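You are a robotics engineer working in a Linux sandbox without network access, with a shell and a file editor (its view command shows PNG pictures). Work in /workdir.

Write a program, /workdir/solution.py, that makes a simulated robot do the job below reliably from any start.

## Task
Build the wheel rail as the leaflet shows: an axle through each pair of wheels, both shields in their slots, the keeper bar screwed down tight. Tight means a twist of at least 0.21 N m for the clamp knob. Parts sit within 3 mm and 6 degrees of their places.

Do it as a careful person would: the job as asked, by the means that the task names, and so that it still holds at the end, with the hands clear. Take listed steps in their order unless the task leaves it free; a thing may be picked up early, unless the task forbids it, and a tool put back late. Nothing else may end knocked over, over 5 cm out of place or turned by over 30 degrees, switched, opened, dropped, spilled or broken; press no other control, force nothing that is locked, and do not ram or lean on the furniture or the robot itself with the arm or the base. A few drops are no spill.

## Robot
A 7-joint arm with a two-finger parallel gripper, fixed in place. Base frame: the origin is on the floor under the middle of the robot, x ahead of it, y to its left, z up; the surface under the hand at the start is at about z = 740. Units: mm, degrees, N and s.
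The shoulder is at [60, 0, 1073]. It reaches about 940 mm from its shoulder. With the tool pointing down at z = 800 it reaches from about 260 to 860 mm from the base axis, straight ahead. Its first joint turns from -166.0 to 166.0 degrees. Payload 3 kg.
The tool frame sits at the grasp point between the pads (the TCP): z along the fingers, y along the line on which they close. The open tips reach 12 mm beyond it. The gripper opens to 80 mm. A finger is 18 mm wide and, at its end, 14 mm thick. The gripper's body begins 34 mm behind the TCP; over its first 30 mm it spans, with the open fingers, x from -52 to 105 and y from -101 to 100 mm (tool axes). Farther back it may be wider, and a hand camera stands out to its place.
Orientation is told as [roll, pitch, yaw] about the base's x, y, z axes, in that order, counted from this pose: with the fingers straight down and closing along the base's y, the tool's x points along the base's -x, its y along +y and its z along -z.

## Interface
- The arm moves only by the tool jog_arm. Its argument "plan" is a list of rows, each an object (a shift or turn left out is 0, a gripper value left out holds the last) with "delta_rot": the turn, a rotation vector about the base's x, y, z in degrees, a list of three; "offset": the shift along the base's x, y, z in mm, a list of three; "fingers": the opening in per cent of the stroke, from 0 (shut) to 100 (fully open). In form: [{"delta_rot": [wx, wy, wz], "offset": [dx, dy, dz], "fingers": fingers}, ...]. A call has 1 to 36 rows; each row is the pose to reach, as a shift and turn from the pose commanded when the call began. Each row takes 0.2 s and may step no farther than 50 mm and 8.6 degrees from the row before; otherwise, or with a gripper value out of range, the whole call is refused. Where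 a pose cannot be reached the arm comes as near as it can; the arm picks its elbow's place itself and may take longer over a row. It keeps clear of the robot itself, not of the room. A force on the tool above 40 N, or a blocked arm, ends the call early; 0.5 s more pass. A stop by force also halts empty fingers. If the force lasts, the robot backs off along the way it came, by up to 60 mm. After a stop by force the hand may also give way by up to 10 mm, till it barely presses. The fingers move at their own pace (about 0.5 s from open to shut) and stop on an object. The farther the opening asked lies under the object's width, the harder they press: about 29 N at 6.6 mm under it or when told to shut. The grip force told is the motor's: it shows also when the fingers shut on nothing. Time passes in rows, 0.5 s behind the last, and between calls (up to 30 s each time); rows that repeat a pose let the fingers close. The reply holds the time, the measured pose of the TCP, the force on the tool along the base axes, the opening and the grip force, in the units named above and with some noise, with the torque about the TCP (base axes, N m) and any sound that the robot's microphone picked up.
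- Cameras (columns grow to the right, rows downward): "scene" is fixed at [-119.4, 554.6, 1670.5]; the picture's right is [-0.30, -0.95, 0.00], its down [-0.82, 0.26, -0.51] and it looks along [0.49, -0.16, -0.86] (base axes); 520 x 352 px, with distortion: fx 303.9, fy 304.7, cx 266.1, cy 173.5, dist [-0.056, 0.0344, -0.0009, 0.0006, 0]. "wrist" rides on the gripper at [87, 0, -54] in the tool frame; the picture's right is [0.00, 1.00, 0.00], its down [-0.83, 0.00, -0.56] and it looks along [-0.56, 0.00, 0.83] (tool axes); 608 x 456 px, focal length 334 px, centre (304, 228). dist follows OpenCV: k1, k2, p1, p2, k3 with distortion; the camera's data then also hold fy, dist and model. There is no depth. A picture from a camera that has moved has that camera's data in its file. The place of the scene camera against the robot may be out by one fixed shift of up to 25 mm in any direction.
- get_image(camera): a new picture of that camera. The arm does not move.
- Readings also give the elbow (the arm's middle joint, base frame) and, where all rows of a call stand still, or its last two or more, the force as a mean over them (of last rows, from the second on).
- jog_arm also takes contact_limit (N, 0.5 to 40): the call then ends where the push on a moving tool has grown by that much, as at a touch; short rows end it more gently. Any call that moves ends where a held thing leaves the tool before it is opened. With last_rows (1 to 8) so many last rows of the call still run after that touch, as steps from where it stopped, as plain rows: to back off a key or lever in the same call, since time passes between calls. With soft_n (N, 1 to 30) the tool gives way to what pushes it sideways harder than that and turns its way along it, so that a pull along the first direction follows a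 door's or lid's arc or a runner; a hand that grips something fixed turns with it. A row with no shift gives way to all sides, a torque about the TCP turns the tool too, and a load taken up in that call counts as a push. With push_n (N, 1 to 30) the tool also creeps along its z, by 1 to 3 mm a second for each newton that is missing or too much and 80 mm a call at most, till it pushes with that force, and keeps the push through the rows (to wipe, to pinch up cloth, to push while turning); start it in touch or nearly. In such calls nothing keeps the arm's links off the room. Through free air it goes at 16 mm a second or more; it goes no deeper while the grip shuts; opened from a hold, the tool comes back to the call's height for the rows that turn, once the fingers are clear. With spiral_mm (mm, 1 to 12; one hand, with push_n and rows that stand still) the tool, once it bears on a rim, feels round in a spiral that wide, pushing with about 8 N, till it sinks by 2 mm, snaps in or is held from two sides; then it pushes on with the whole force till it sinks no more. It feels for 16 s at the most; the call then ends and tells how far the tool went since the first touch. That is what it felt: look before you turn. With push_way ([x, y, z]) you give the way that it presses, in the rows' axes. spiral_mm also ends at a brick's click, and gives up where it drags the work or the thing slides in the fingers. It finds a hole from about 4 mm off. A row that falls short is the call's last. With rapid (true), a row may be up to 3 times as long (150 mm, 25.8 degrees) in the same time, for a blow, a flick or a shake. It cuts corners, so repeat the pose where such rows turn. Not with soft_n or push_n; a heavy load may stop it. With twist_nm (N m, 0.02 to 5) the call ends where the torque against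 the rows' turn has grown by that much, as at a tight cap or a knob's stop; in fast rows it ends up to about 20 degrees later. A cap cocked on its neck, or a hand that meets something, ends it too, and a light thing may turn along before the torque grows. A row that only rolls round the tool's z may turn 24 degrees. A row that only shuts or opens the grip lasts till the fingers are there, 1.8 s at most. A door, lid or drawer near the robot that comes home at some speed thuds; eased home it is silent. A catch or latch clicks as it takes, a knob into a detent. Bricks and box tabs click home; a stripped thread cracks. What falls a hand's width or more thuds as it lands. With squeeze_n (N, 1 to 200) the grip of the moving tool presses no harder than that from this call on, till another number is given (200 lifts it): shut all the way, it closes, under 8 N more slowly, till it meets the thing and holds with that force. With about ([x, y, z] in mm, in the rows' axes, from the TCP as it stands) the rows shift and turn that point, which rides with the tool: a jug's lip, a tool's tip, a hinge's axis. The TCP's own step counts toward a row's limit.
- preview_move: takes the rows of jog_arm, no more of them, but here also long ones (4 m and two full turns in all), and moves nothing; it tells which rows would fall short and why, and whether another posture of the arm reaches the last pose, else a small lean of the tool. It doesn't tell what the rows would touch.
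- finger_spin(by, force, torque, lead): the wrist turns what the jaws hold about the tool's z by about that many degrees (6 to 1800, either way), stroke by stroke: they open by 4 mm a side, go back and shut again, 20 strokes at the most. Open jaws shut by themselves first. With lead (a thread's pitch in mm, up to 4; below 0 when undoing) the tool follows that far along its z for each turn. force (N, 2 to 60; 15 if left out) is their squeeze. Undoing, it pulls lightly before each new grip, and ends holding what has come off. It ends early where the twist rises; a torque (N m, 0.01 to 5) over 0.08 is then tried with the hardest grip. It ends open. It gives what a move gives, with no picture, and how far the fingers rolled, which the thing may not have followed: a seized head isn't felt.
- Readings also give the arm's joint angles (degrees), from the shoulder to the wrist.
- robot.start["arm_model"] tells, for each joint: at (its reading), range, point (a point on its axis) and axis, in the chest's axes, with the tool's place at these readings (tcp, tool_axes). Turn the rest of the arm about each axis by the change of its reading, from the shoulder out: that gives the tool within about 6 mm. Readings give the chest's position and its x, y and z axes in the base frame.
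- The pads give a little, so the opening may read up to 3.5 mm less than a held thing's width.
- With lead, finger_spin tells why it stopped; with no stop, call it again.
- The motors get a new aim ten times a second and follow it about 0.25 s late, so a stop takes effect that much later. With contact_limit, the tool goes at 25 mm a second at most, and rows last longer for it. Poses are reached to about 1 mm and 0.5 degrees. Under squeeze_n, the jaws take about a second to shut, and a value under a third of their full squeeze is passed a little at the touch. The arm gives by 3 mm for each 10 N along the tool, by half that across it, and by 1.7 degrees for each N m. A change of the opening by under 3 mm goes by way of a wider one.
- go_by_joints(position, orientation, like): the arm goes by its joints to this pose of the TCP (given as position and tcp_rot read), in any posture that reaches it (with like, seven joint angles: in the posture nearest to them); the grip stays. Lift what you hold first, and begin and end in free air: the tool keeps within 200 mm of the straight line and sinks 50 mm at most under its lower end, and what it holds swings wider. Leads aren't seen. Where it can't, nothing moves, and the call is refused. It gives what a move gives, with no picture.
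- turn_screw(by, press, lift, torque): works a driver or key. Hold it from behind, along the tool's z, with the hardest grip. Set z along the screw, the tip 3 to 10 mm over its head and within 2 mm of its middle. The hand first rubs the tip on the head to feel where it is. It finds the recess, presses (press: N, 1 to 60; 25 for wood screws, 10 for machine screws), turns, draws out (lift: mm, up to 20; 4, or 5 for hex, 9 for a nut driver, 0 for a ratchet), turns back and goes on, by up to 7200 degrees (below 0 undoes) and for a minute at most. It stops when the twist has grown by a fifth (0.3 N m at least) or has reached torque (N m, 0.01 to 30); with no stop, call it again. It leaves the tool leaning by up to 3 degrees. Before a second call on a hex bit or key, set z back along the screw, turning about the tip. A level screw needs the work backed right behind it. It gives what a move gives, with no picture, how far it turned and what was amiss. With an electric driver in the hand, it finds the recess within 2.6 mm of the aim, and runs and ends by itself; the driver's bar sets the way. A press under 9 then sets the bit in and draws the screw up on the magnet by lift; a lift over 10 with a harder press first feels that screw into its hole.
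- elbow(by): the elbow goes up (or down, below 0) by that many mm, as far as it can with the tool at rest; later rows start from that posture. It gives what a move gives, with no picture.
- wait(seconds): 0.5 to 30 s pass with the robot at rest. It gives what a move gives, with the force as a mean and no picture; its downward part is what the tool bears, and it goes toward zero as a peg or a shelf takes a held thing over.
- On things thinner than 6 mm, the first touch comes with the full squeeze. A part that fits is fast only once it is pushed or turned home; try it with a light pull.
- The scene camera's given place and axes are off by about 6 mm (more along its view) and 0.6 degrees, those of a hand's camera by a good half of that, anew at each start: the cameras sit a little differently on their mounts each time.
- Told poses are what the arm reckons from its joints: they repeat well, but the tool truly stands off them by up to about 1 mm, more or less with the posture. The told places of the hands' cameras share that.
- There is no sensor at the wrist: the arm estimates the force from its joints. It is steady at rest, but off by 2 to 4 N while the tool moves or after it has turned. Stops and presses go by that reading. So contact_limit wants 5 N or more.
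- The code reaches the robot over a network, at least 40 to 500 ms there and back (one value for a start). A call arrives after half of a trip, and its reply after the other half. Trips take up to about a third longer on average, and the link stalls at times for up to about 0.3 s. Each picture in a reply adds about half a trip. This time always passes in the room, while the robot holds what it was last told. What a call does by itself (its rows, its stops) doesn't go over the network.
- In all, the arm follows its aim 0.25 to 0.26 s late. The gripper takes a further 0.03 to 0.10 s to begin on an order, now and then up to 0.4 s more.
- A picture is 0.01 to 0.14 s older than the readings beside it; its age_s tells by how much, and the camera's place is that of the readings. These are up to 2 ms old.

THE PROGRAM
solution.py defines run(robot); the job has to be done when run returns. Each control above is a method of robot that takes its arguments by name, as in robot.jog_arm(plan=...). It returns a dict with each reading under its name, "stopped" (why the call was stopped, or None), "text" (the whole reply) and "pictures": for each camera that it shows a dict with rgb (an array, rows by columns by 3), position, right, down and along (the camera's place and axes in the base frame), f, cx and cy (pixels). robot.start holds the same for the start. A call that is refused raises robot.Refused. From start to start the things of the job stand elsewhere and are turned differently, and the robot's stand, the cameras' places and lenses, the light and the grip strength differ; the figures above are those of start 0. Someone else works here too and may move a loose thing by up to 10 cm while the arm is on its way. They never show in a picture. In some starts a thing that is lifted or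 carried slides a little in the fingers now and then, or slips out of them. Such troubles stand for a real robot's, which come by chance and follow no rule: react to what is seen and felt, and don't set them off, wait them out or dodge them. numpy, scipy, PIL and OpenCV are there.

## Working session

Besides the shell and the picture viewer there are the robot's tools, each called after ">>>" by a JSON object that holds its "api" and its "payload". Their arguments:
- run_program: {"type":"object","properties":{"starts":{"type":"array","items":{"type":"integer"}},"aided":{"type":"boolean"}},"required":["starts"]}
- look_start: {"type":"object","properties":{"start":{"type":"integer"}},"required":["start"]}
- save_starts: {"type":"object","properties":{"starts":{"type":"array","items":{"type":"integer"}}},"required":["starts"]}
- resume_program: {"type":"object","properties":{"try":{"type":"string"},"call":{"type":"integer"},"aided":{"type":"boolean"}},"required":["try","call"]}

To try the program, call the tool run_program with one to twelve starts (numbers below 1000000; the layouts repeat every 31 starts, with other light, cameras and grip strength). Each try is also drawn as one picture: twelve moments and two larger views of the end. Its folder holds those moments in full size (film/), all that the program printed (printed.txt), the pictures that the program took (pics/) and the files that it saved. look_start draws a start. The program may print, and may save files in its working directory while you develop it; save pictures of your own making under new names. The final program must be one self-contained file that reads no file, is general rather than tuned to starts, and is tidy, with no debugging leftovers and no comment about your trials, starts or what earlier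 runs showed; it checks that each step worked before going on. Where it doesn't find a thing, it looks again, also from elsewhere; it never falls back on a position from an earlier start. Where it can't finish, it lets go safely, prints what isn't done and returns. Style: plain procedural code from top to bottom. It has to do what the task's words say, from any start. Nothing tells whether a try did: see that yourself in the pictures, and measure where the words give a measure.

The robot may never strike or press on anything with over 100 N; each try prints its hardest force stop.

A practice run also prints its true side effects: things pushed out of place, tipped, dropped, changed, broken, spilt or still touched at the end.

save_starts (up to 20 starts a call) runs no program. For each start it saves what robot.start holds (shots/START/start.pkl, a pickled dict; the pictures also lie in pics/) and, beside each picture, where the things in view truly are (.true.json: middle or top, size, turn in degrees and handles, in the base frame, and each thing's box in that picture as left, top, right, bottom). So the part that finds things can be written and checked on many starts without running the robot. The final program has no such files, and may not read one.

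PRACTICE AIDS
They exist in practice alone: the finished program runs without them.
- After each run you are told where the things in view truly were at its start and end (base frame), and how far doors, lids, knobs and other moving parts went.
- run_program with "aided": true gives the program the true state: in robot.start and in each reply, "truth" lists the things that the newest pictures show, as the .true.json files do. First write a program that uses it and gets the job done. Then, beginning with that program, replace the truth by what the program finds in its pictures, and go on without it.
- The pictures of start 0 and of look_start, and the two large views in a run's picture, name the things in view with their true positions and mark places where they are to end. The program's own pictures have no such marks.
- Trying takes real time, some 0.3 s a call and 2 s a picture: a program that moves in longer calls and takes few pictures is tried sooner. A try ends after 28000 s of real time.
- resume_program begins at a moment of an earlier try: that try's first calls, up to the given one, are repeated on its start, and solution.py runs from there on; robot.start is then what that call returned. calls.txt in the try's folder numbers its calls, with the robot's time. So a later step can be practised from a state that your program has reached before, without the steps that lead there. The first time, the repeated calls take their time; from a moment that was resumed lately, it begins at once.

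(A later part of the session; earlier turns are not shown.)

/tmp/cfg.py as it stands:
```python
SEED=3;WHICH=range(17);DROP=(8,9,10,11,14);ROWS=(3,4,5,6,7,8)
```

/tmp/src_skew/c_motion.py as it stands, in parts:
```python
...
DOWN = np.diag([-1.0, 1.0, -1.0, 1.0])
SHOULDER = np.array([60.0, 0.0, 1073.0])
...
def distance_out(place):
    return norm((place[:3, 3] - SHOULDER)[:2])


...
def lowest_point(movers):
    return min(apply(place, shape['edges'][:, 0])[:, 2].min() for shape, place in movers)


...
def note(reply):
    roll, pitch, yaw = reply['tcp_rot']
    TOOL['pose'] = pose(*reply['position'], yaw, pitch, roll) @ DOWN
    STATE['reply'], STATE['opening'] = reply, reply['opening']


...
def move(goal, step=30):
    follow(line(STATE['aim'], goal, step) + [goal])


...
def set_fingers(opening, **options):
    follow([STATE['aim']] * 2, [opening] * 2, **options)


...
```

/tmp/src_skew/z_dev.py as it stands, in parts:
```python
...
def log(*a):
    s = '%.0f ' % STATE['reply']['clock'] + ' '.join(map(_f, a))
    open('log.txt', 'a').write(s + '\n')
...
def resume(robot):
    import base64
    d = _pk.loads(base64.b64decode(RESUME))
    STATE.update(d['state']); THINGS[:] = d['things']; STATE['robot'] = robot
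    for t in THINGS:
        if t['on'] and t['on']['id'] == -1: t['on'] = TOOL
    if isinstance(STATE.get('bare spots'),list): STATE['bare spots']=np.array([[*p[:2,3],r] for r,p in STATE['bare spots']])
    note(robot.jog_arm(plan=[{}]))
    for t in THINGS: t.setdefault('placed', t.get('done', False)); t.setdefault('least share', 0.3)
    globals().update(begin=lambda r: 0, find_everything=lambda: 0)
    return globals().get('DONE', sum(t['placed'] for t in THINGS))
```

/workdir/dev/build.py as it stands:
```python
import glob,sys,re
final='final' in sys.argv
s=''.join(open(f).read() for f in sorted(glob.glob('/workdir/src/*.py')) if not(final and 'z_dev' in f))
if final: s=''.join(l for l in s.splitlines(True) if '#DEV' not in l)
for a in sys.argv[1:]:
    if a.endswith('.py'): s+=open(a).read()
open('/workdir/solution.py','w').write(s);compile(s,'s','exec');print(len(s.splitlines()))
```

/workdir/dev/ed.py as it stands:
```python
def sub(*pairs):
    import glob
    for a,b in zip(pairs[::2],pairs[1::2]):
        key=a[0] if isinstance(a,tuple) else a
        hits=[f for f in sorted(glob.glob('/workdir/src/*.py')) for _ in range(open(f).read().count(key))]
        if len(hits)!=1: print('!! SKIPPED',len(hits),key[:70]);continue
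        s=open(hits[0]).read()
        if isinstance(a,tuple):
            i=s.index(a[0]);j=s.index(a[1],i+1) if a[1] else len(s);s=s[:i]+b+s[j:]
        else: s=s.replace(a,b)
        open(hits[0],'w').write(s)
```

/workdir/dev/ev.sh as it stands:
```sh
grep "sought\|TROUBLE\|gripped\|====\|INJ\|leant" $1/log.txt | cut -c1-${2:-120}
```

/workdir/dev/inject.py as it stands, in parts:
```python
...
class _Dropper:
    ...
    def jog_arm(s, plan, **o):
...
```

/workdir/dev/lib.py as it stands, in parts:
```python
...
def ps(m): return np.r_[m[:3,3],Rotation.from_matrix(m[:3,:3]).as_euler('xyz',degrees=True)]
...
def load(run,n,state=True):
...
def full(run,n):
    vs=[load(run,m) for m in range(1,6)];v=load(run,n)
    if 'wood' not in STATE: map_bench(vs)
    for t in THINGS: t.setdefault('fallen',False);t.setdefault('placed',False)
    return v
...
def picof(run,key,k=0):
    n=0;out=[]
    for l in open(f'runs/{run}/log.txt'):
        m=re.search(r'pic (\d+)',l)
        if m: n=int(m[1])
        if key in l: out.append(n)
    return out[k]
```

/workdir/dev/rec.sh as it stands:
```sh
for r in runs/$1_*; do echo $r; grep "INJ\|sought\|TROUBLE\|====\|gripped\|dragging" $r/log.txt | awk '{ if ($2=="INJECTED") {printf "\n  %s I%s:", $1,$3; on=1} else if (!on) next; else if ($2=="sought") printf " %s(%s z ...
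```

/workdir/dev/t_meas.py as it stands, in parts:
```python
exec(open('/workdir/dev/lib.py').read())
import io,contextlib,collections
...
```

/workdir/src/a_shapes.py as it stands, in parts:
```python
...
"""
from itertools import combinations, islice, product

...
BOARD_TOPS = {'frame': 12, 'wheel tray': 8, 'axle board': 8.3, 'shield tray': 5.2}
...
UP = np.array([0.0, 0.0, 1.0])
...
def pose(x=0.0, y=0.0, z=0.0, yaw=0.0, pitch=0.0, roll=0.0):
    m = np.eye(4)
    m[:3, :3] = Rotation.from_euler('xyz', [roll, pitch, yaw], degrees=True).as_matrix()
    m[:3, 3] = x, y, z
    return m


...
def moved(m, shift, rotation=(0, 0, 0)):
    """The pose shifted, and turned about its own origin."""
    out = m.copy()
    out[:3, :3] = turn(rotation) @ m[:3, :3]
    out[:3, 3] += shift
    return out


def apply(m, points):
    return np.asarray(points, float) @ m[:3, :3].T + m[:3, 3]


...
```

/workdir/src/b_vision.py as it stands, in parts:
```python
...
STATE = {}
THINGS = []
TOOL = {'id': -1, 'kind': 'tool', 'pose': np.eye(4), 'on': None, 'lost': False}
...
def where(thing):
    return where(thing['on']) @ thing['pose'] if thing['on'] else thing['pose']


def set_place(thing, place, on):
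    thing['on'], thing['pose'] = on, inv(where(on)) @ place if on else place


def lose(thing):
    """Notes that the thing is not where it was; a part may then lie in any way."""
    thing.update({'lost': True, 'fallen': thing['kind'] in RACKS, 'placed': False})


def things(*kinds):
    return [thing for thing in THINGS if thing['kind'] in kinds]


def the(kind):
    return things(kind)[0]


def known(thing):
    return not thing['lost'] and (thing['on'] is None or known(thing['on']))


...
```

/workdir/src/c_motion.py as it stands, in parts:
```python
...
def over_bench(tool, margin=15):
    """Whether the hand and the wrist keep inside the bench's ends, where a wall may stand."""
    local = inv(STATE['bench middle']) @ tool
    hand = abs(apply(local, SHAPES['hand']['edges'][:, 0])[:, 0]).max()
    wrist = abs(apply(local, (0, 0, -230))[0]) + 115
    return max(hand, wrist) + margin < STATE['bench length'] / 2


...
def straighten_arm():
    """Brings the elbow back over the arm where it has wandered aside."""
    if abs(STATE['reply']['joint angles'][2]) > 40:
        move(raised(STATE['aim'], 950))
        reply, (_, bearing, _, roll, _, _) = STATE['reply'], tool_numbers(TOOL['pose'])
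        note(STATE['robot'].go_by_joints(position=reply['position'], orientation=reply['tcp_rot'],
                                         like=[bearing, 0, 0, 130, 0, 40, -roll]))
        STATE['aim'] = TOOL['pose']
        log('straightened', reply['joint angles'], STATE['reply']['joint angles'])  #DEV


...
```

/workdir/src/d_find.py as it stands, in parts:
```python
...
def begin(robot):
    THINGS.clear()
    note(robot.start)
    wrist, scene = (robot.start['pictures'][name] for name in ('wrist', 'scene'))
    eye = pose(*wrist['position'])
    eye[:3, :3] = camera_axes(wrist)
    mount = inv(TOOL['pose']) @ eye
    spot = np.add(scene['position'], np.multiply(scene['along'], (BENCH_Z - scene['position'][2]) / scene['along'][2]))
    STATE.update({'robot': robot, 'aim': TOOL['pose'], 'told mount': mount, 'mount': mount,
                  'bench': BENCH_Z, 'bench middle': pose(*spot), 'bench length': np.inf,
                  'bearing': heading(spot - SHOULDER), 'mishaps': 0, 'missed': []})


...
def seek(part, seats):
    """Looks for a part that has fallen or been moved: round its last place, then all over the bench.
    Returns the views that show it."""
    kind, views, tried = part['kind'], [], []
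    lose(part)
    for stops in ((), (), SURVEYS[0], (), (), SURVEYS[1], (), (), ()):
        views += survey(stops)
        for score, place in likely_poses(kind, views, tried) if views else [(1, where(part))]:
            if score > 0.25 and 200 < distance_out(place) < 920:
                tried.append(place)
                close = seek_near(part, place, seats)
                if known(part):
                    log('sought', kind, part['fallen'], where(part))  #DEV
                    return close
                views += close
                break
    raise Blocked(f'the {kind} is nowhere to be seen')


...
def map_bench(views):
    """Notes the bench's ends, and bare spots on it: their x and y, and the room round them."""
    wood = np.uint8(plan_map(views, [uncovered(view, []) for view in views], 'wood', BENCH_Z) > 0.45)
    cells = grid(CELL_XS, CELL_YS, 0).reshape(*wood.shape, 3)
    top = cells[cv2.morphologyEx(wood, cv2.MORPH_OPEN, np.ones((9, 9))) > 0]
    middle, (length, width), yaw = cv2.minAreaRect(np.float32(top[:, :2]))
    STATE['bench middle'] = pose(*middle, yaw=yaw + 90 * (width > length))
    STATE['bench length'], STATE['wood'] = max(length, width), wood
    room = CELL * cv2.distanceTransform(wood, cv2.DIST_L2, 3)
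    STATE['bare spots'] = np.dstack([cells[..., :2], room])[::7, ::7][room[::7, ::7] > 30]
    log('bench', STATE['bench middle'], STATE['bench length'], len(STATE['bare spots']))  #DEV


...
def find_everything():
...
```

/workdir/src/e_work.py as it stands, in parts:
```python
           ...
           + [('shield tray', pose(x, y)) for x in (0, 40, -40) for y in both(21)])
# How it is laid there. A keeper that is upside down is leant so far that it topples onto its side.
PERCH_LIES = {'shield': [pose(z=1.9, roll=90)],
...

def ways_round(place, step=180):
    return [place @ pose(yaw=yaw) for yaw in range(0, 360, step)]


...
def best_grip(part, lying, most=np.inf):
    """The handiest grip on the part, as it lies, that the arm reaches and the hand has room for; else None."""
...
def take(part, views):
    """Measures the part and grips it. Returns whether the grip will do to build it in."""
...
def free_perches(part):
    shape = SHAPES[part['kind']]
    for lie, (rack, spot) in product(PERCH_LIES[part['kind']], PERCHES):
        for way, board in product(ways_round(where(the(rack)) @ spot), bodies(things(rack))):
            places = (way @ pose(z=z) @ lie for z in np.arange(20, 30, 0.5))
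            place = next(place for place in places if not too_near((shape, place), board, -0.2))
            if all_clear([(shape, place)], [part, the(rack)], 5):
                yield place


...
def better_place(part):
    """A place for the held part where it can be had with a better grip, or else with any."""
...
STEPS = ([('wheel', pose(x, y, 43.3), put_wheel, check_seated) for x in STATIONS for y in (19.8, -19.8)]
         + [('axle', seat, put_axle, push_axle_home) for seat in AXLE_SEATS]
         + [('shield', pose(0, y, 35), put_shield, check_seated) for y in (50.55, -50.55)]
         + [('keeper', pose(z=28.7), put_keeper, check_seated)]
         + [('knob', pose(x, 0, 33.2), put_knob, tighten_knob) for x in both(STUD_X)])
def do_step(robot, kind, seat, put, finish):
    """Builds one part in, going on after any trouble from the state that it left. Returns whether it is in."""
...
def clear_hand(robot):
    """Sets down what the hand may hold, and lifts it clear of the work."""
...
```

```bash
cd /workdir && sh dev/ev.sh runs/042_start155 150; for r in 041_start148 041_start153 042_start155; do grep -B7 -A1 "did not get the knob" runs/$r/log.txt | grep -v "fits\|pic" | cut -c1-170; grep "sought knob" runs/$r/log.txt; done
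```

```text
450 sought keeper True [372.6 367.9 781.8 -172.4 -1.11 142.9]
474 gripped keeper 16.20 [-0.28 0.25 0.28] [479.4 49.7 763.0 93.2 1.11 -0.35] 16.14 False
495 sought keeper True [624.3 222.4 770.6 92.8 0.04 47.5]
519 gripped keeper 22.60 [0.02 0.62 -0.42] [621.6 18.8 776.6 28.8 35.7 19.6] 23.20 False
536 sought keeper True [623.5 223.0 770.8 92.4 0.12 47.3]
559 gripped keeper 22.60 [0.28 -0.26 0.19] [621.0 18.9 775.1 28.5 30.6 16.7] 23.41 False
577 sought keeper True [621.0 223.9 770.7 92.5 0.10 47.2]
601 gripped keeper 0.00 [0.26 0.03 0.53] [619.0 19.0 776.6 28.2 35.8 19.3] 23.20 False
602 TROUBLE the fingers did not get the keeper [645.1 201.5 808.5 139.3 0.00 -132.6] 28.10
609 sought keeper True [631.5 217.9 745.3 -3.44 -0.84 -132.4]
630 gripped keeper 15.90 [0.40 0.73 0.16] [612.8 20.7 780.3 26.9 1.56 1.61] 16.00 True
650 ==== DONE 15 keeper
662 gripped knob 24.90 [0.38 -0.14 0.59] [619.6 -2.40 762.0 64.3 -0.08 -0.08] 25.98 True
677 ==== DONE 16 knob
689 gripped knob 0.00 [0.17 0.27 0.23] [797.4 19.8 761.9 68.3 9.10 -3.71] 25.98 True
690 TROUBLE the fingers did not get the knob [810.4 270.4 762.1 -180.0 9.80 -91.9] 38.90
709 sought knob True [839.7 200.3 739.8 -3.78 1.79 87.2]
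731 gripped knob 25.20 [-0.17 -0.03 0.49] [803.6 14.4 762.3 72.9 7.15 -5.13] 25.98 True
745 ==== DONE 17 knob
426 measure knob 0.82 1.00 [-0.16 0.14 0.25 0.05 -0.03 0.51]
428     . 5  [482.2 123.3 791.7] [0.15 -0.31 -0.35] [0.19 0.17 -0.05] [0.9, -0.3, 1.6] 0.03 38.80 0.10 [30, 18, -11, 147, 14, 15, -43] 
430     . 6 {'contact_limit': 9} [482.4 123.6 770.2] [0.34 0.01 0.15] [0.19 0.17 -0.05] [-1.0, -0.3, 1.0] -0.04 38.80 0.10 [28, 22, -9, 146, 16, 12, -45] 
431     . 2 {'squeeze_n': 200} [482.3 123.6 770.2] [0.24 0.01 0.15] [0.01 -0.34 -0.05] [0.1, -0.6, 0.3] -0.03 0.00 33.10 [29, 22, -9, 146, 16, 11, -44] 
431 gripped knob 0.00 [0.23 0.25 0.15] [439.8 16.3 770.1 32.7 -0.06 -0.00] 25.98 True
432     . 2  [482.3 123.6 770.2] [0.17 0.01 0.10] [0.01 -0.24 -0.03] [0.2, -0.6, 0.2] -0.03 39.20 0.10 [29, 22, -9, 146, 16, 11, -44] 
432 TROUBLE the fingers did not get the knob [482.3 123.6 770.2 -179.7 0.20 -131.0] 39.20
452 sought knob True [557.0 134.9 747.5 -0.58 -1.90 3.82]
610 measure knob 0.90 1.00 [-0.22 0.09 -0.59 0.07 0.06 0.62]
612     . 5  [770.8 63.7 784.2] [-0.63 -0.38 0.26] [0.14 -0.20 -0.32] [0.5, 1.4, -0.7] -0.03 39.00 0.10 [10, 51, -6, 84, 7, 44, -40] 
614     . 6 {'contact_limit': 9} [771.2 64.4 761.8] [-0.27 0.33 -0.14] [0.14 -0.20 -0.32] [1.0, 0.8, 1.5] -0.13 39.00 0.10 [10, 53, -6, 83, 7, 42, -40] 
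615     . 2 {'squeeze_n': 200} [771.4 64.1 762.3] [-0.07 0.03 0.36] [-0.21 -0.11 0.08] [-0.3, -0.3, -0.4] -0.11 0.00 28.20 [10, 53, -6, 83, 7, 43, -40] 
615 gripped knob 0.00 [0.01 -0.42 -0.14] [714.3 5.15 761.9 36.2 -0.02 -0.09] 25.98 True
616     . 2  [771.4 64.1 762.3] [-0.05 0.02 0.25] [-0.15 -0.07 0.06] [-0.4, -0.2, -0.5] -0.08 39.00 0.10 [10, 53, -6, 83, 7, 43, -40] 
616 TROUBLE the fingers did not get the knob [771.4 64.1 762.3 -179.7 0.00 -138.6] 39.00
638 sought knob True [846.2 37.2 739.6 -0.08 -2.11 -17.1]
684 measure knob 0.81 1.00 [-1.11 0.17 -1.87 0.19 -0.02 -0.71]
686     . 5  [810.1 266.7 784.2] [0.13 0.07 0.58] [-0.02 0.08 -0.12] [-2.5, 0.3, 2.1] 0.00 39.40 0.10 [16, 68, 2, 52, 8, 56, -75] 
688     . 6 {'contact_limit': 9} [810.4 270.5 762.2] [0.28 0.12 0.26] [-0.02 0.08 -0.02] [0.6, -0.3, 0.3] 0.09 39.40 0.00 [17, 72, 2, 48, 8, 55, -75] 
689     . 2 {'squeeze_n': 200} [810.4 270.4 762.1] [0.28 0.02 0.16] [-0.02 0.08 -0.02] [0.8, 0.0, 0.4] 0.08 0.00 18.70 [17, 72, 2, 48, 8, 55, -75] 
689 gripped knob 0.00 [0.17 0.27 0.23] [797.4 19.8 761.9 68.3 9.10 -3.71] 25.98 True
690     . 2  [810.4 270.4 762.1] [0.19 0.01 0.11] [-0.02 0.06 -0.01] [0.6, 0.0, 0.2] 0.06 38.90 0.00 [17, 72, 2, 48, 8, 55, -75] 
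690 TROUBLE the fingers did not get the knob [810.4 270.4 762.1 -180.0 9.80 -91.9] 38.90
709 sought knob True [839.7 200.3 739.8 -3.78 1.79 87.2]
```

```bash
cd /workdir && cat > /tmp/e.py <<'E'
exec(open('dev/ed.py').read())
sub(("# How it is laid there.", "\n\ndef ways_round"), """# How it is laid there: the keeper as near upright as the hand can lean, so that it topples on from there.
PERCH_LIES = {'shield': [pose(roll=90)], 'keeper': [pose(roll=roll) @ pose(z=-30) for roll in (15, 30, 50, 90, 140)]}
""",
"""            places = (way @ pose(z=z) @ lie for z in np.arange(20, 30, 0.5))
""", """            least = max(20, -lowest_point([(shape, lie)]))
            places = (way @ pose(z=least + z) @ lie for z in np.arange(0, 40, 0.5))
""")
E
python /tmp/e.py; cat > /tmp/t3.py <<'E'
exec(open('dev/lib.py').read())
import sys
for run in sorted(glob.glob('runs/041_*'))+sorted(glob.glob('runs/039_*'))[:6]:
    run=run[5:]
    try: n=picof(run,'gripped keeper')
    except Exception: continue
    full(run,n);STATE['reply']={'joint angles':[0]*7};k=the('keeper');TOOL['pose']=where(k)@pose(z=60)@DOWN
    o=[]
    for roll,w in ((180,16),(90,16),(52,22.6),(39,21)):
        k.update({'on':TOOL,'pose':inv(pose(z=30,roll=roll)@pose(z=4)@DOWN),'width':w,'fallen':False,'lost':False})
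        t=time.time()
        try:
            p=better_place(k);rack=min(BOARD_TOPS,key=lambda r:norm((where(the(r))-p)[:2,3]));g=best_grip(k,p)
            o.append(f"{roll}->{ps(p)[3]:.0f} {rack[:5]} z{p[2,3]:.0f} {str(g['final'])[0]} {time.time()-t:.0f}s")
        except Trouble: o.append(f'{roll} none')
    print(run,' | '.join(o),flush=True)
E
OMP_NUM_THREADS=1 timeout 550 python /tmp/t3.py
```

```text
041_start146 180->140 wheel z793 F 3s | 90->-50 wheel z751 T 1s | 52->-15 wheel z742 T 0s | 39->-15 axle  z751 T 0s
041_start147 180->140 axle  z797 F 3s | 90->-50 axle  z757 T 1s | 52->-15 axle  z751 T 0s | 39->-15 axle  z751 T 0s
041_start148 180->-140 axle  z796 F 3s | 90->-50 axle  z757 T 1s | 52->-15 axle  z751 T 0s | 39->-15 axle  z751 T 0s
041_start149 180->140 axle  z796 F 3s | 90->-50 wheel z751 T 1s | 52->-15 axle  z751 T 0s | 39->-15 axle  z751 T 0s
041_start150 180->-140 axle  z796 F 3s | 90->-50 axle  z756 T 1s | 52->-15 axle  z751 T 0s | 39->-15 axle  z751 T 0s
041_start151 180->140 axle  z797 F 3s | 90->-50 axle  z757 T 1s | 52->-15 axle  z752 T 0s | 39->-15 axle  z752 T 0s
041_start152 180->140 axle  z796 F 3s | 90->-50 axle  z756 T 1s | 52->-15 axle  z751 T 0s | 39->-15 axle  z751 T 0s
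041_start153 180->140 axle  z796 F 3s | 90->-50 axle  z757 T 1s | 52->-15 axle  z751 T 0s | 39->-15 axle  z751 T 0s
041_start154 180->140 axle  z796 F 3s | 90->-50 wheel z767 T 1s | 52->-15 axle  z751 T 0s | 39->-15 axle  z751 T 0s
041_start155 180->140 axle  z796 F 3s | 90->-50 axle  z757 T 1s | 52->-15 axle  z751 T 0s | 39->-15 axle  z751 T 0s
039_start126 180->140 axle  z796 F 3s | 90->-50 wheel z752 T 1s | 52->-15 axle  z751 T 0s | 39->-15 axle  z751 T 0s
039_start128 180->140 axle  z796 F 3s | 90->-50 axle  z756 T 1s | 52->-15 axle  z751 T 0s | 39->-15 axle  z751 T 0s
039_start129 180->140 axle  z797 F 3s | 90->-50 axle  z757 T 1s | 52->-15 axle  z751 T 0s | 39->-15 axle  z751 T 0s
039_start134 180->140 axle  z796 F 3s | 90->-50 wheel z752 T 1s | 52->-15 wheel z743 T 0s | 39->-15 axle  z751 T 0s
039_start136 180->140 axle  z797 F 3s | 90->-50 wheel z752 T 1s | 52->-15 axle  z751 T 0s | 39->-15 axle  z751 T 0s
```

```bash
cd /workdir && cat > dev/tip.py <<'E'

FAST = 1
def run(robot):
    if 'RESUME' in globals(): resume(robot)
    begin(robot); find_everything()
    rng = np.random.default_rng(int(STATE['reply']['position'][0] * 10) + SEED)
    for i in WHICH:
        kind = STEPS[i][0]
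        if i in DROP:
            part = min((t for t in things(kind) if not t['placed']), key=lambda t: (not known(t), distance_out(where(t))))
            try:
                take(part, [])
                up = moved(STATE['aim'], UP * rng.uniform(35, 90) + np.r_[rng.uniform(-25, 25, 2), 0])
                move(moved(STATE['aim'], UP * 35)); move(up @ pose(roll=rng.choice((-1, 1)) * rng.uniform(25, 42)))
                set_place(part, where(part), None); set_fingers(40); robot.wait(seconds=1); lose(part)
                log('INJECTED', 0)
            except Trouble as t: log('harness', t)
        ok = do_step(robot, *STEPS[i])
        log('==== DONE' if ok else '==== FAILED', i, STEPS[i][0])
        if not ok: print('FAILED', i); break
    clear_hand(robot)
E
echo "SEED=3;WHICH=range(17);DROP=(13,14,16)" > /tmp/cfg.py; python dev/build.py dev/tip.py /tmp/cfg.py
```

```text
1936
```

>>> {"api": "run_program", "payload": {"starts": [1,2,3,4,5,6]}}

```text
start 1: the program ran to its end; ended at 869 s after 468 calls; force stops 0; side effects: none; picture: runs/043_start1/film.png
truly, at the start (base frame, mm): wheel rail frame middle [451.0, 481.0, 764.0], turned -44.0 degrees; rail wheel middle [16.0, 562.0, 779.0], turned -33.0 degrees; rail wheel middle [89.0, 514.0, 779.0], turned -33.0 degrees; rail wheel middle [49.0, 614.0, 779.0], turned -33.0 degrees; rail wheel middle [123.0, 566.0, 779.0], turned -33.0 degrees; rail wheel middle [83.0, 666.0, 779.0], turned -33.0 degrees; rail wheel middle [157.0, 618.0, 779.0], turned -33.0 degrees; rail wheel middle [117.0, 718.0, 779.0], turned -33.0 degrees; rail wheel middle [191.0, 670.0, 779.0], turned -33.0 degrees; steel axle middle [699.0, 290.0, 766.0], turned -49.0 degrees; steel axle middle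 [728.0, 257.0, 766.0], turned -49.0 degrees; steel axle middle [756.0, 224.0, 766.0], turned -49.0 degrees; steel axle middle [785.0, 190.0, 766.0], turned -49.0 degrees; side shield middle [274.0, 285.0, 768.0], turned -46.0 degrees; side shield middle [305.0, 314.0, 768.0], turned -46.0 degrees; keeper bar middle [336.0, 344.0, 764.0], turned -46.0 degrees
truly, at the end (base frame, mm): wheel rail frame middle [451.0, 480.0, 764.0], turned -44.0 degrees; rail wheel middle [369.0, 533.0, 783.0], turned -43.0 degrees; rail wheel middle [396.0, 561.0, 783.0], turned -43.0 degrees; rail wheel middle [415.0, 489.0, 783.0], turned -44.0 degrees; rail wheel middle [442.0, 516.0, 783.0], turned -44.0 degrees; rail wheel middle [461.0, 444.0, 783.0], turned -44.0 degrees; rail wheel middle [489.0, 473.0, 783.0], turned -44.0 degrees; rail wheel middle [508.0, 401.0, 783.0], turned 136.0 degrees; rail wheel middle [535.0, 429.0, 783.0], turned -44.0 degrees; steel axle middle [382.0, 547.0, 784.0], turned -43.0 degrees; steel axle middle [428.0, 502.0, 784.0], turned -44.0 degrees; steel axle middle [475.0, 458.0, 784.0], turned -44.0 degrees; steel axle middle [521.0, 415.0, 784.0], turned -44.0 degrees; side shield middle [416.0, 444.0, 775.0], turned -44.0 degrees; side shield middle [486.0, 517.0, 775.0], turned -44.0 degrees; keeper bar middle [451.0, 480.0, 787.0], turned 137.0 degrees
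Trouble: the wheel has slipped out of the fingers.
Trouble: it found no way there; nothing moved.

start 2: the program ran to its end; ended at 537 s after 318 calls; force stops 0; side effects: side shield on the floor; picture: runs/043_start2/film.png
truly, at the start (base frame, mm): wheel rail frame middle [524.0, 416.0, 764.0], turned 140.0 degrees; rail wheel middle [120.0, 554.0, 779.0], turned -45.0 degrees; rail wheel middle [182.0, 492.0, 779.0], turned -45.0 degrees; rail wheel middle [164.0, 598.0, 779.0], turned -45.0 degrees; rail wheel middle [226.0, 536.0, 779.0], turned -45.0 degrees; rail wheel middle [207.0, 642.0, 779.0], turned -45.0 degrees; rail wheel middle [270.0, 580.0, 779.0], turned -45.0 degrees; rail wheel middle [251.0, 686.0, 779.0], turned -45.0 degrees; rail wheel middle [313.0, 624.0, 779.0], turned -45.0 degrees; steel axle middle [762.0, 260.0, 766.0], turned -58.0 degrees; steel axle middle [785.0, 223.0, 766.0], turned -58.0 degrees; steel axle middle [809.0, 186.0, 766.0], turned -58.0 degrees; steel axle middle [832.0, 148.0, 766.0], turned -58.0 degrees; side shield middle [329.0, 270.0, 768.0], turned -42.0 degrees; side shield middle [357.0, 301.0, 768.0], turned -42.0 degrees; keeper bar middle [386.0, 334.0, 764.0], turned -42.0 degrees
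truly, at the end (base frame, mm): wheel rail frame middle [524.0, 416.0, 764.0], turned 140.0 degrees; rail wheel middle [438.0, 462.0, 783.0], turned -39.0 degrees; rail wheel middle [463.0, 493.0, 783.0], turned -39.0 degrees; rail wheel middle [488.0, 421.0, 783.0], turned -40.0 degrees; rail wheel middle [512.0, 451.0, 783.0], turned -40.0 degrees; rail wheel middle [537.0, 381.0, 783.0], turned -39.0 degrees; rail wheel middle [561.0, 410.0, 783.0], turned -39.0 degrees; rail wheel middle [586.0, 340.0, 783.0], turned -40.0 degrees; rail wheel middle [611.0, 370.0, 783.0], turned -40.0 degrees; steel axle middle [598.0, 355.0, 784.0], turned -40.0 degrees; side shield middle [207.0, 244.0, 29.0], turned 13.0 degrees; side shield middle [557.0, 455.0, 775.0], turned -40.0 degrees; keeper bar middle [386.0, 334.0, 764.0], turned -42.0 degrees; clamp knob middle [553.0, 78.0, 751.0], turned 7.0 degrees; clamp knob middle [475.0, 73.0, 751.0], turned -101.0 degrees; wheel board middle [216.0, 590.0, 750.0], turned -45.0 degrees
Trouble: the shield is nowhere to be seen.
Trouble: the shield is nowhere to be seen.
FAILED 13

start 3: the program ran to its end; ended at 771 s after 427 calls; force stops 1, the hardest at 40 N; side effects: side shield on the floor; picture: runs/043_start3/film.png
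truly, at the start (base frame, mm): wheel rail frame middle [380.0, 471.0, 764.0], turned 153.0 degrees; rail wheel middle [33.0, 762.0, 779.0], turned -75.0 degrees; rail wheel middle [55.0, 677.0, 779.0], turned -75.0 degrees; rail wheel middle [93.0, 778.0, 779.0], turned -75.0 degrees; rail wheel middle [115.0, 693.0, 779.0], turned -75.0 degrees; rail wheel middle [153.0, 794.0, 779.0], turned -75.0 degrees; rail wheel middle [175.0, 709.0, 779.0], turned -75.0 degrees; rail wheel middle [213.0, 809.0, 779.0], turned -75.0 degrees; rail wheel middle [235.0, 724.0, 779.0], turned -75.0 degrees; steel axle middle [547.0, 238.0, 766.0], turned -45.0 degrees; steel axle middle [578.0, 207.0, 766.0], turned -45.0 degrees; steel axle middle [609.0, 176.0, 766.0], turned -45.0 degrees; steel axle middle [640.0, 145.0, 766.0], turned -45.0 degrees; side shield middle [217.0, 254.0, 768.0], turned -46.0 degrees; side shield middle [247.0, 284.0, 768.0], turned -46.0 degrees; keeper bar middle [279.0, 314.0, 764.0], turned -46.0 degrees
truly, at the end (base frame, mm): wheel rail frame middle [380.0, 471.0, 764.0], turned 153.0 degrees; rail wheel middle [417.0, 473.0, 783.0], turned -27.0 degrees; rail wheel middle [304.0, 533.0, 783.0], turned -27.0 degrees; rail wheel middle [400.0, 439.0, 783.0], turned -27.0 degrees; rail wheel middle [286.0, 497.0, 783.0], turned -27.0 degrees; rail wheel middle [474.0, 445.0, 783.0], turned -27.0 degrees; rail wheel middle [360.0, 502.0, 783.0], turned -28.0 degrees; rail wheel middle [456.0, 410.0, 783.0], turned -27.0 degrees; rail wheel middle [342.0, 468.0, 783.0], turned -28.0 degrees; steel axle middle [295.0, 514.0, 784.0], turned -27.0 degrees; steel axle middle [352.0, 486.0, 784.0], turned -28.0 degrees; steel axle middle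 [408.0, 456.0, 784.0], turned -27.0 degrees; side shield middle [293.0, 227.0, 2.0], turned -68.0 degrees; side shield middle [403.0, 515.0, 775.0], turned -27.0 degrees; keeper bar middle [279.0, 314.0, 764.0], turned -46.0 degrees; clamp knob middle [718.0, 108.0, 751.0], turned -5.0 degrees
Trouble: a move fell short (stopped in row 15: the force on the tool passed its limit at 40 N (the readings are from after the stop); the commanded pose is now the measured one).
Trouble: the shield is nowhere to be seen.
FAILED 13

start 4: the program ran to its end; ended at 701 s after 325 calls; force stops 0; side effects: side shield is still touched; picture: runs/043_start4/film.png
truly, at the start (base frame, mm): wheel rail frame middle [571.0, 461.0, 764.0], turned -39.0 degrees; rail wheel middle [184.0, 682.0, 779.0], turned -49.0 degrees; rail wheel middle [241.0, 616.0, 779.0], turned -49.0 degrees; rail wheel middle [231.0, 723.0, 779.0], turned -49.0 degrees; rail wheel middle [288.0, 656.0, 779.0], turned -49.0 degrees; rail wheel middle [278.0, 763.0, 779.0], turned -49.0 degrees; rail wheel middle [335.0, 697.0, 779.0], turned -49.0 degrees; rail wheel middle [325.0, 804.0, 779.0], turned -49.0 degrees; rail wheel middle [382.0, 737.0, 779.0], turned -49.0 degrees; steel axle middle [688.0, 238.0, 766.0], turned -45.0 degrees; steel axle middle [720.0, 207.0, 766.0], turned -45.0 degrees; steel axle middle [751.0, 176.0, 766.0], turned -45.0 degrees; steel axle middle [782.0, 145.0, 766.0], turned -45.0 degrees; side shield middle [341.0, 280.0, 768.0], turned -43.0 degrees; side shield middle [369.0, 311.0, 768.0], turned -43.0 degrees; keeper bar middle [399.0, 343.0, 764.0], turned -43.0 degrees
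truly, at the end (base frame, mm): wheel rail frame middle [571.0, 461.0, 764.0], turned -39.0 degrees; rail wheel middle [484.0, 507.0, 783.0], turned -39.0 degrees; rail wheel middle [509.0, 537.0, 783.0], turned -39.0 degrees; rail wheel middle [534.0, 466.0, 783.0], turned -39.0 degrees; rail wheel middle [558.0, 496.0, 783.0], turned -40.0 degrees; rail wheel middle [583.0, 426.0, 783.0], turned -39.0 degrees; rail wheel middle [608.0, 455.0, 783.0], turned -39.0 degrees; rail wheel middle [633.0, 385.0, 783.0], turned -39.0 degrees; rail wheel middle [658.0, 416.0, 783.0], turned -39.0 degrees; side shield middle [20.0, 116.0, 142.0], turned 153.0 degrees; side shield middle [602.0, 500.0, 775.0], turned -39.0 degrees; keeper bar middle [399.0, 343.0, 764.0], turned -43.0 degrees; clamp knob middle [793.0, 67.0, 751.0], turned -37.0 degrees; clamp knob middle [529.0, 306.0, 751.0], turned 173.0 degrees
Trouble: the wheel has slipped out of the fingers.
Trouble: the shield is nowhere to be seen.
Trouble: the shield is nowhere to be seen.
FAILED 13

start 5: the program ran to its end; ended at 671 s after 356 calls; force stops 0; side effects: side shield on the floor; picture: runs/043_start5/film.png
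truly, at the start (base frame, mm): wheel rail frame middle [551.0, 462.0, 764.0], turned -50.0 degrees; rail wheel middle [90.0, 555.0, 779.0], turned -42.0 degrees; rail wheel middle [155.0, 496.0, 779.0], turned -42.0 degrees; rail wheel middle [131.0, 601.0, 779.0], turned -42.0 degrees; rail wheel middle [197.0, 542.0, 779.0], turned -42.0 degrees; rail wheel middle [173.0, 647.0, 779.0], turned -42.0 degrees; rail wheel middle [238.0, 588.0, 779.0], turned -42.0 degrees; rail wheel middle [214.0, 693.0, 779.0], turned -42.0 degrees; rail wheel middle [280.0, 634.0, 779.0], turned -42.0 degrees; steel axle middle [649.0, 203.0, 766.0], turned -44.0 degrees; steel axle middle [681.0, 172.0, 766.0], turned -44.0 degrees; steel axle middle [713.0, 142.0, 766.0], turned -44.0 degrees; steel axle middle [745.0, 111.0, 766.0], turned -44.0 degrees; side shield middle [350.0, 286.0, 768.0], turned -46.0 degrees; side shield middle [380.0, 315.0, 768.0], turned -46.0 degrees; keeper bar middle [412.0, 346.0, 764.0], turned -46.0 degrees
truly, at the end (base frame, mm): wheel rail frame middle [551.0, 462.0, 764.0], turned -50.0 degrees; rail wheel middle [475.0, 523.0, 783.0], turned -50.0 degrees; rail wheel middle [505.0, 549.0, 783.0], turned -50.0 degrees; rail wheel middle [516.0, 475.0, 783.0], turned -50.0 degrees; rail wheel middle [545.0, 499.0, 783.0], turned -50.0 degrees; rail wheel middle [557.0, 425.0, 783.0], turned -50.0 degrees; rail wheel middle [587.0, 450.0, 783.0], turned -49.0 degrees; rail wheel middle [598.0, 376.0, 783.0], turned -50.0 degrees; rail wheel middle [628.0, 402.0, 783.0], turned -50.0 degrees; steel axle middle [489.0, 535.0, 784.0], turned -50.0 degrees; steel axle middle [530.0, 487.0, 784.0], turned -50.0 degrees; steel axle middle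 [571.0, 437.0, 784.0], turned -50.0 degrees; side shield middle [215.0, 342.0, 2.0], turned -82.0 degrees; side shield middle [590.0, 494.0, 775.0], turned -50.0 degrees; keeper bar middle [412.0, 346.0, 764.0], turned -46.0 degrees; clamp knob middle [551.0, 293.0, 751.0], turned 149.0 degrees
Trouble: the shield is nowhere to be seen.
Trouble: the shield is nowhere to be seen.
FAILED 13

start 6: the program ran to its end; ended at 537 s after 302 calls; force stops 0; side effects: side shield on the floor; picture: runs/043_start6/film.png
truly, at the start (base frame, mm): wheel rail frame middle [479.0, 464.0, 764.0], turned -45.0 degrees; rail wheel middle [84.0, 593.0, 779.0], turned -24.0 degrees; rail wheel middle [164.0, 558.0, 779.0], turned -24.0 degrees; rail wheel middle [109.0, 650.0, 779.0], turned -24.0 degrees; rail wheel middle [189.0, 614.0, 779.0], turned -24.0 degrees; rail wheel middle [134.0, 707.0, 779.0], turned -24.0 degrees; rail wheel middle [214.0, 671.0, 779.0], turned -24.0 degrees; rail wheel middle [159.0, 763.0, 779.0], turned -24.0 degrees; rail wheel middle [239.0, 728.0, 779.0], turned -24.0 degrees; steel axle middle [629.0, 196.0, 766.0], turned -40.0 degrees; steel axle middle [663.0, 168.0, 766.0], turned -40.0 degrees; steel axle middle [697.0, 140.0, 766.0], turned -40.0 degrees; steel axle middle [730.0, 112.0, 766.0], turned -40.0 degrees; side shield middle [285.0, 290.0, 768.0], turned -49.0 degrees; side shield middle [316.0, 317.0, 768.0], turned -49.0 degrees; keeper bar middle [357.0, 369.0, 762.0], turned -54.0 degrees
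truly, at the end (base frame, mm): wheel rail frame middle [479.0, 464.0, 764.0], turned -45.0 degrees; rail wheel middle [398.0, 519.0, 783.0], turned -45.0 degrees; rail wheel middle [426.0, 547.0, 783.0], turned -45.0 degrees; rail wheel middle [443.0, 474.0, 783.0], turned -45.0 degrees; rail wheel middle [470.0, 501.0, 783.0], turned -45.0 degrees; rail wheel middle [488.0, 428.0, 783.0], turned -45.0 degrees; rail wheel middle [516.0, 455.0, 783.0], turned -45.0 degrees; rail wheel middle [533.0, 383.0, 783.0], turned -45.0 degrees; rail wheel middle [561.0, 411.0, 783.0], turned -45.0 degrees; steel axle middle [412.0, 533.0, 784.0], turned -45.0 degrees; steel axle middle [456.0, 487.0, 784.0], turned -45.0 degrees; steel axle middle [502.0, 442.0, 784.0], turned -45.0 degrees; steel axle middle [547.0, 396.0, 784.0], turned -45.0 degrees; side shield middle [208.0, 228.0, 2.0], turned -42.0 degrees; side shield middle [515.0, 499.0, 775.0], turned -45.0 degrees; keeper bar middle [357.0, 369.0, 762.0], turned -54.0 degrees
Trouble: the shield is nowhere to be seen.
Trouble: the shield is nowhere to be seen.
FAILED 13
```

```bash
cd /workdir && sh dev/rec.sh 043 400 | head -8; grep -B4 -A6 "no way there" runs/043_start1/log.txt | cut -c1-190; echo; grep -B8 -A4 "TROUBLE a move" runs/043_start3/log.txt | grep -v fallen| cut -c1-200; grep bench runs/043_start3/log.txt | head -2
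```

```text
runs/043_start1

  464 I0: !found-no-way-there; shield(T z764.0 r-88.5 p0.17) g44.90F shield(T z768.5 r89.2 p-0.17) g3.10T DONE
  596 I0: keeper(T z757.5 r103.8 p-0.08) g16.70F keeper(T z762.5 r69.6 p0.05) g22.40F g15.60T DONE
  771 I0: knob(T z752.7 r90.3 p-1.35) g24.80F g24.80T DONE

runs/043_start2

463     . 6  [285.6 261.5 888.5] [-0.18 -0.01 -0.38] [-0.02 0.02 -0.09] [-1.9, -0.4, 0.0] -0.20 3.10 38.40 [95, -18, -62, 164, -131, 11, 25] 
464     . 2  [285.6 261.7 888.6] [-0.13 0.19 -0.17] [-0.01 0.01 0.03] [-1.6, -0.4, 0.5] -0.16 40.10 0.10 [95, -18, -62, 164, -131, 11, 25] 
464 INJECTED 0
468     . 4  [286.0 261.6 950.2] [0.31 0.03 0.20] [-0.01 0.01 -0.08] [-0.7, -0.4, -0.8] -0.07 40.10 0.10 [60, -27, -30, 172, -90, 5, -16] 
468 TROUBLE it found no way there; nothing moved [286.0 261.6 950.2 -147.5 0.00 -46.1] 40.10
468   pic 62
468     . ways [0.21 0.43 0.57 0.67]
472     . 16  [351.9 237.8 924.6] [-0.37 -0.39 0.34] [0.12 -0.14 0.03] [1.3, 0.5, 0.4] -0.01 79.90 0.00 [102, -12, -69, 146, 4, 58, -19] 
472   pic 63
473     . 2  [352.1 237.5 950.4] [-0.06 -0.57 0.40] [0.16 -0.16 0.02] [1.6, 0.3, -0.7] -0.20 79.90 0.00 [98, -17, -65, 144, 0, 62, -14] 
476 straightened [98.5, -17.7, -65.6, 144.9, -0.6, 62.0, -14.6] [49.5, -7.7, -16.6, 144.6, 13.8, 63.7, -26.7]

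550     . ways [0.49 0.48 0.43 0.37]
562     . 36  [289.9 -643.6 969.3] [-320.6 -642.3 13.1] [-10.8 5.04 -72.8] [-11.9, -5.4, -4.6] 0.30 80.10 0.00 [-97, 25, 27, 107, -7, 35, 0] ['stops so far: 1, the hardest at 40 N', 'stopped in row 15
562 TROUBLE a move fell short (stopped in row 15: the force on the tool passed its limit at 40 N (the readings are from after the stop); the commanded pose is now the measured one) [289.9 -643.6 969.3
562   pic 88
562     . ways [0.39 0.31 0.19 0.42]
570     . 36  [274.4 205.0 920.6] [-0.70 0.11 -0.11] [-0.54 0.05 0.25] [-2.1, -4.2, -3.4] -0.39 80.10 0.10 [-24, -34, 64, 156, 42, 72, -54] ['stops so far: 1, the hardest at 40 N']
571     . 3  [263.1 217.2 919.1] [-0.43 -0.03 -0.22] [-0.67 0.05 -0.07] [-2.7, -4.8, -2.5] -0.33 80.10 0.10 [-23, -34, 66, 156, 42, 73, -55] ['stops so far: 1, the hardest at 40 N']
15 bench [420.0 496.0 0.00 0.00 0.00 135.0] 1397.24 453
```

```bash
cd /workdir && cat > /tmp/e.py <<'E'
exec(open('dev/ed.py').read())
sub("""        note(STATE['robot'].go_by_joints(position=reply['position'], orientation=reply['tcp_rot'],
                                         like=[bearing, 0, 0, 130, 0, 40, -roll]))
        STATE['aim'] = TOOL['pose']
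""", """        with suppress(STATE['robot'].Refused):
            note(STATE['robot'].go_by_joints(position=reply['position'], orientation=reply['tcp_rot'],
                                             like=[bearing, 0, 0, 130, 0, 40, -roll]))
            STATE['aim'] = TOOL['pose']
""",
"from itertools import", "from contextlib import suppress\nfrom itertools import",
"< STATE['bench length'] / 2", "< STATE['bench size'][0] / 2",
"'bench length': np.inf,", "'bench size': (np.inf, np.inf),",
"    STATE['bench length'], STATE['wood'] = max(length, width), wood\n", "    STATE['bench size'], STATE['wood'] = (max(length, width), min(length, width)), wood\n",
"STATE['bench middle'], STATE['bench length'], len(", "STATE['bench middle'], STATE['bench size'], len(",
"""            if score > 0.25 and 200 < distance_out(place) < 920:
""", """            on_bench = (2 * abs(inv(STATE['bench middle']) @ place)[:2, 3] < STATE['bench size']).all()
            if score > 0.25 and 200 < distance_out(place) < 920 and (on_bench or not views):
""")
E
python /tmp/e.py; grep -n "bench length" src/*.py dev/*.py
python - <<'E'
s=open('/workdir/dev/lib.py').read()
s=s.replace("        for t in THINGS:\n            if t['on'] and t['on']['id']==-1","        if 'bench size' not in STATE: STATE['bench size']=(STATE.get('bench length',1400),800)\n        for t in THINGS:\n            if t['on'] and t['on']['id']==-1")
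open('/workdir/dev/lib.py','w').write(s)
s=open('/workdir/src/z_dev.py').read()
s=s.replace("    note(robot.jog_arm(plan=[{}]))","    STATE.setdefault('bench size', (STATE.get('bench length'), 800))\n    note(robot.jog_arm(plan=[{}]))")
open('/workdir/src/z_dev.py','w').write(s)
E
cat > /tmp/t4.py <<'E'
exec(open('dev/lib.py').read())
log=lambda *a:0
for run in sorted(glob.glob('runs/041_*')+glob.glob('runs/039_*')+glob.glob('runs/035_*')):
    run=run[5:];vs=[load(run,m) for m in range(1,6)];load(run,12);map_bench(vs)
    M=inv(STATE['bench middle'])
    print(run,ps(STATE['bench middle'])[[0,1,5]],np.round(STATE['bench size']),'shoulder y',round(apply(M,SHOULDER)[1]),'tray',round((M@where(the('shield tray')))[1,3]))
E
OMP_NUM_THREADS=1 timeout 550 python /tmp/t4.py
```

```text
035_start100 [424. 566. 135.] [1400.  699.] shoulder y 658 tray 273
035_start101 [494.97 563.21 134.76] [1400.  696.] shoulder y 705 tray 284
035_start102 [746.26 -50.55  89.76] [1398.  689.] shoulder y 686 tray 245
035_start104 [490. 564. 135.] [1400.  687.] shoulder y 703 tray 267
035_start108 [546. 548. 135.] [1400.  642.] shoulder y 731 tray 258
035_start112 [562. 492. 135.] [1394.  682.] shoulder y 703 tray 275
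035_start113 [530. 534. 135.] [1403.  701.] shoulder y 710 tray 299
035_start120 [443. 475. 135.] [1341.  693.] shoulder y 607 tray 250
035_start121 [425.06 492.7  134.84] [1393.  697.] shoulder y 606 tray 280
035_start94 [494. 494. 135.] [1397.  696.] shoulder y 656 tray 284
035_start96 [423. 497. 135.] [1400.  696.] shoulder y 608 tray 296
035_start99 [494.38 493.87 134.8 ] [1404.  694.] shoulder y 656 tray 271
039_start124 [493. 495. 135.] [1400.  696.] shoulder y 656 tray 273
039_start126 [530. 460. 135.] [1400.  699.] shoulder y 658 tray 257
039_start128 [558. 492. 135.] [1400.  682.] shoulder y 700 tray 284
039_start129 [556. 486. 135.] [1400.  670.] shoulder y 694 tray 266
039_start134 [494.69 422.95 135.17] [1393.  696.] shoulder y 606 tray 288
039_start136 [565. 495. 135.] [1400.  696.] shoulder y 707 tray 273
039_start137 [601. 459. 135.] [1400.  696.] shoulder y 707 tray 256
039_start138 [565. 495. 135.] [1400.  696.] shoulder y 707 tray 271
039_start140 [700. 202.  90.] [1404.  696.] shoulder y 640 tray 257
039_start141 [527.56 526.26 134.62] [1402.  690.] shoulder y 702 tray 283
039_start142 [494.25 565.03 134.82] [1403.  699.] shoulder y 706 tray 269
039_start145 [459. 529. 135.] [1400.  696.] shoulder y 656 tray 281
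041_start146 [494. 424. 135.] [1400.  699.] shoulder y 607 tray 272
041_start147 [491. 561. 135.] [1400.  684.] shoulder y 701 tray 240
041_start148 [424. 566. 135.] [1400.  699.] shoulder y 658 tray 281
041_start149 [490.41 559.66 134.81] [1401.  681.] shoulder y 700 tray 270
041_start150 [529. 459. 135.] [1400.  696.] shoulder y 656 tray 270
041_start151 [421. 497. 135.] [1403.  699.] shoulder y 607 tray 250
041_start152 [423. 495. 135.] [1403.  699.] shoulder y 607 tray 280
041_start153 [559. 489. 135.] [1400.  679.] shoulder y 699 tray 245
041_start154 [495. 495. 135.] [1397.  699.] shoulder y 658 tray 250
041_start155 [498. 494. 135.] [1392.  696.] shoulder y 659 tray 274
```

```bash
cd /workdir && echo "SEED=5;WHICH=range(17);DROP=(14,15,16)" > /tmp/cfg.py; python dev/build.py dev/tip.py /tmp/cfg.py
```

```text
1940
```

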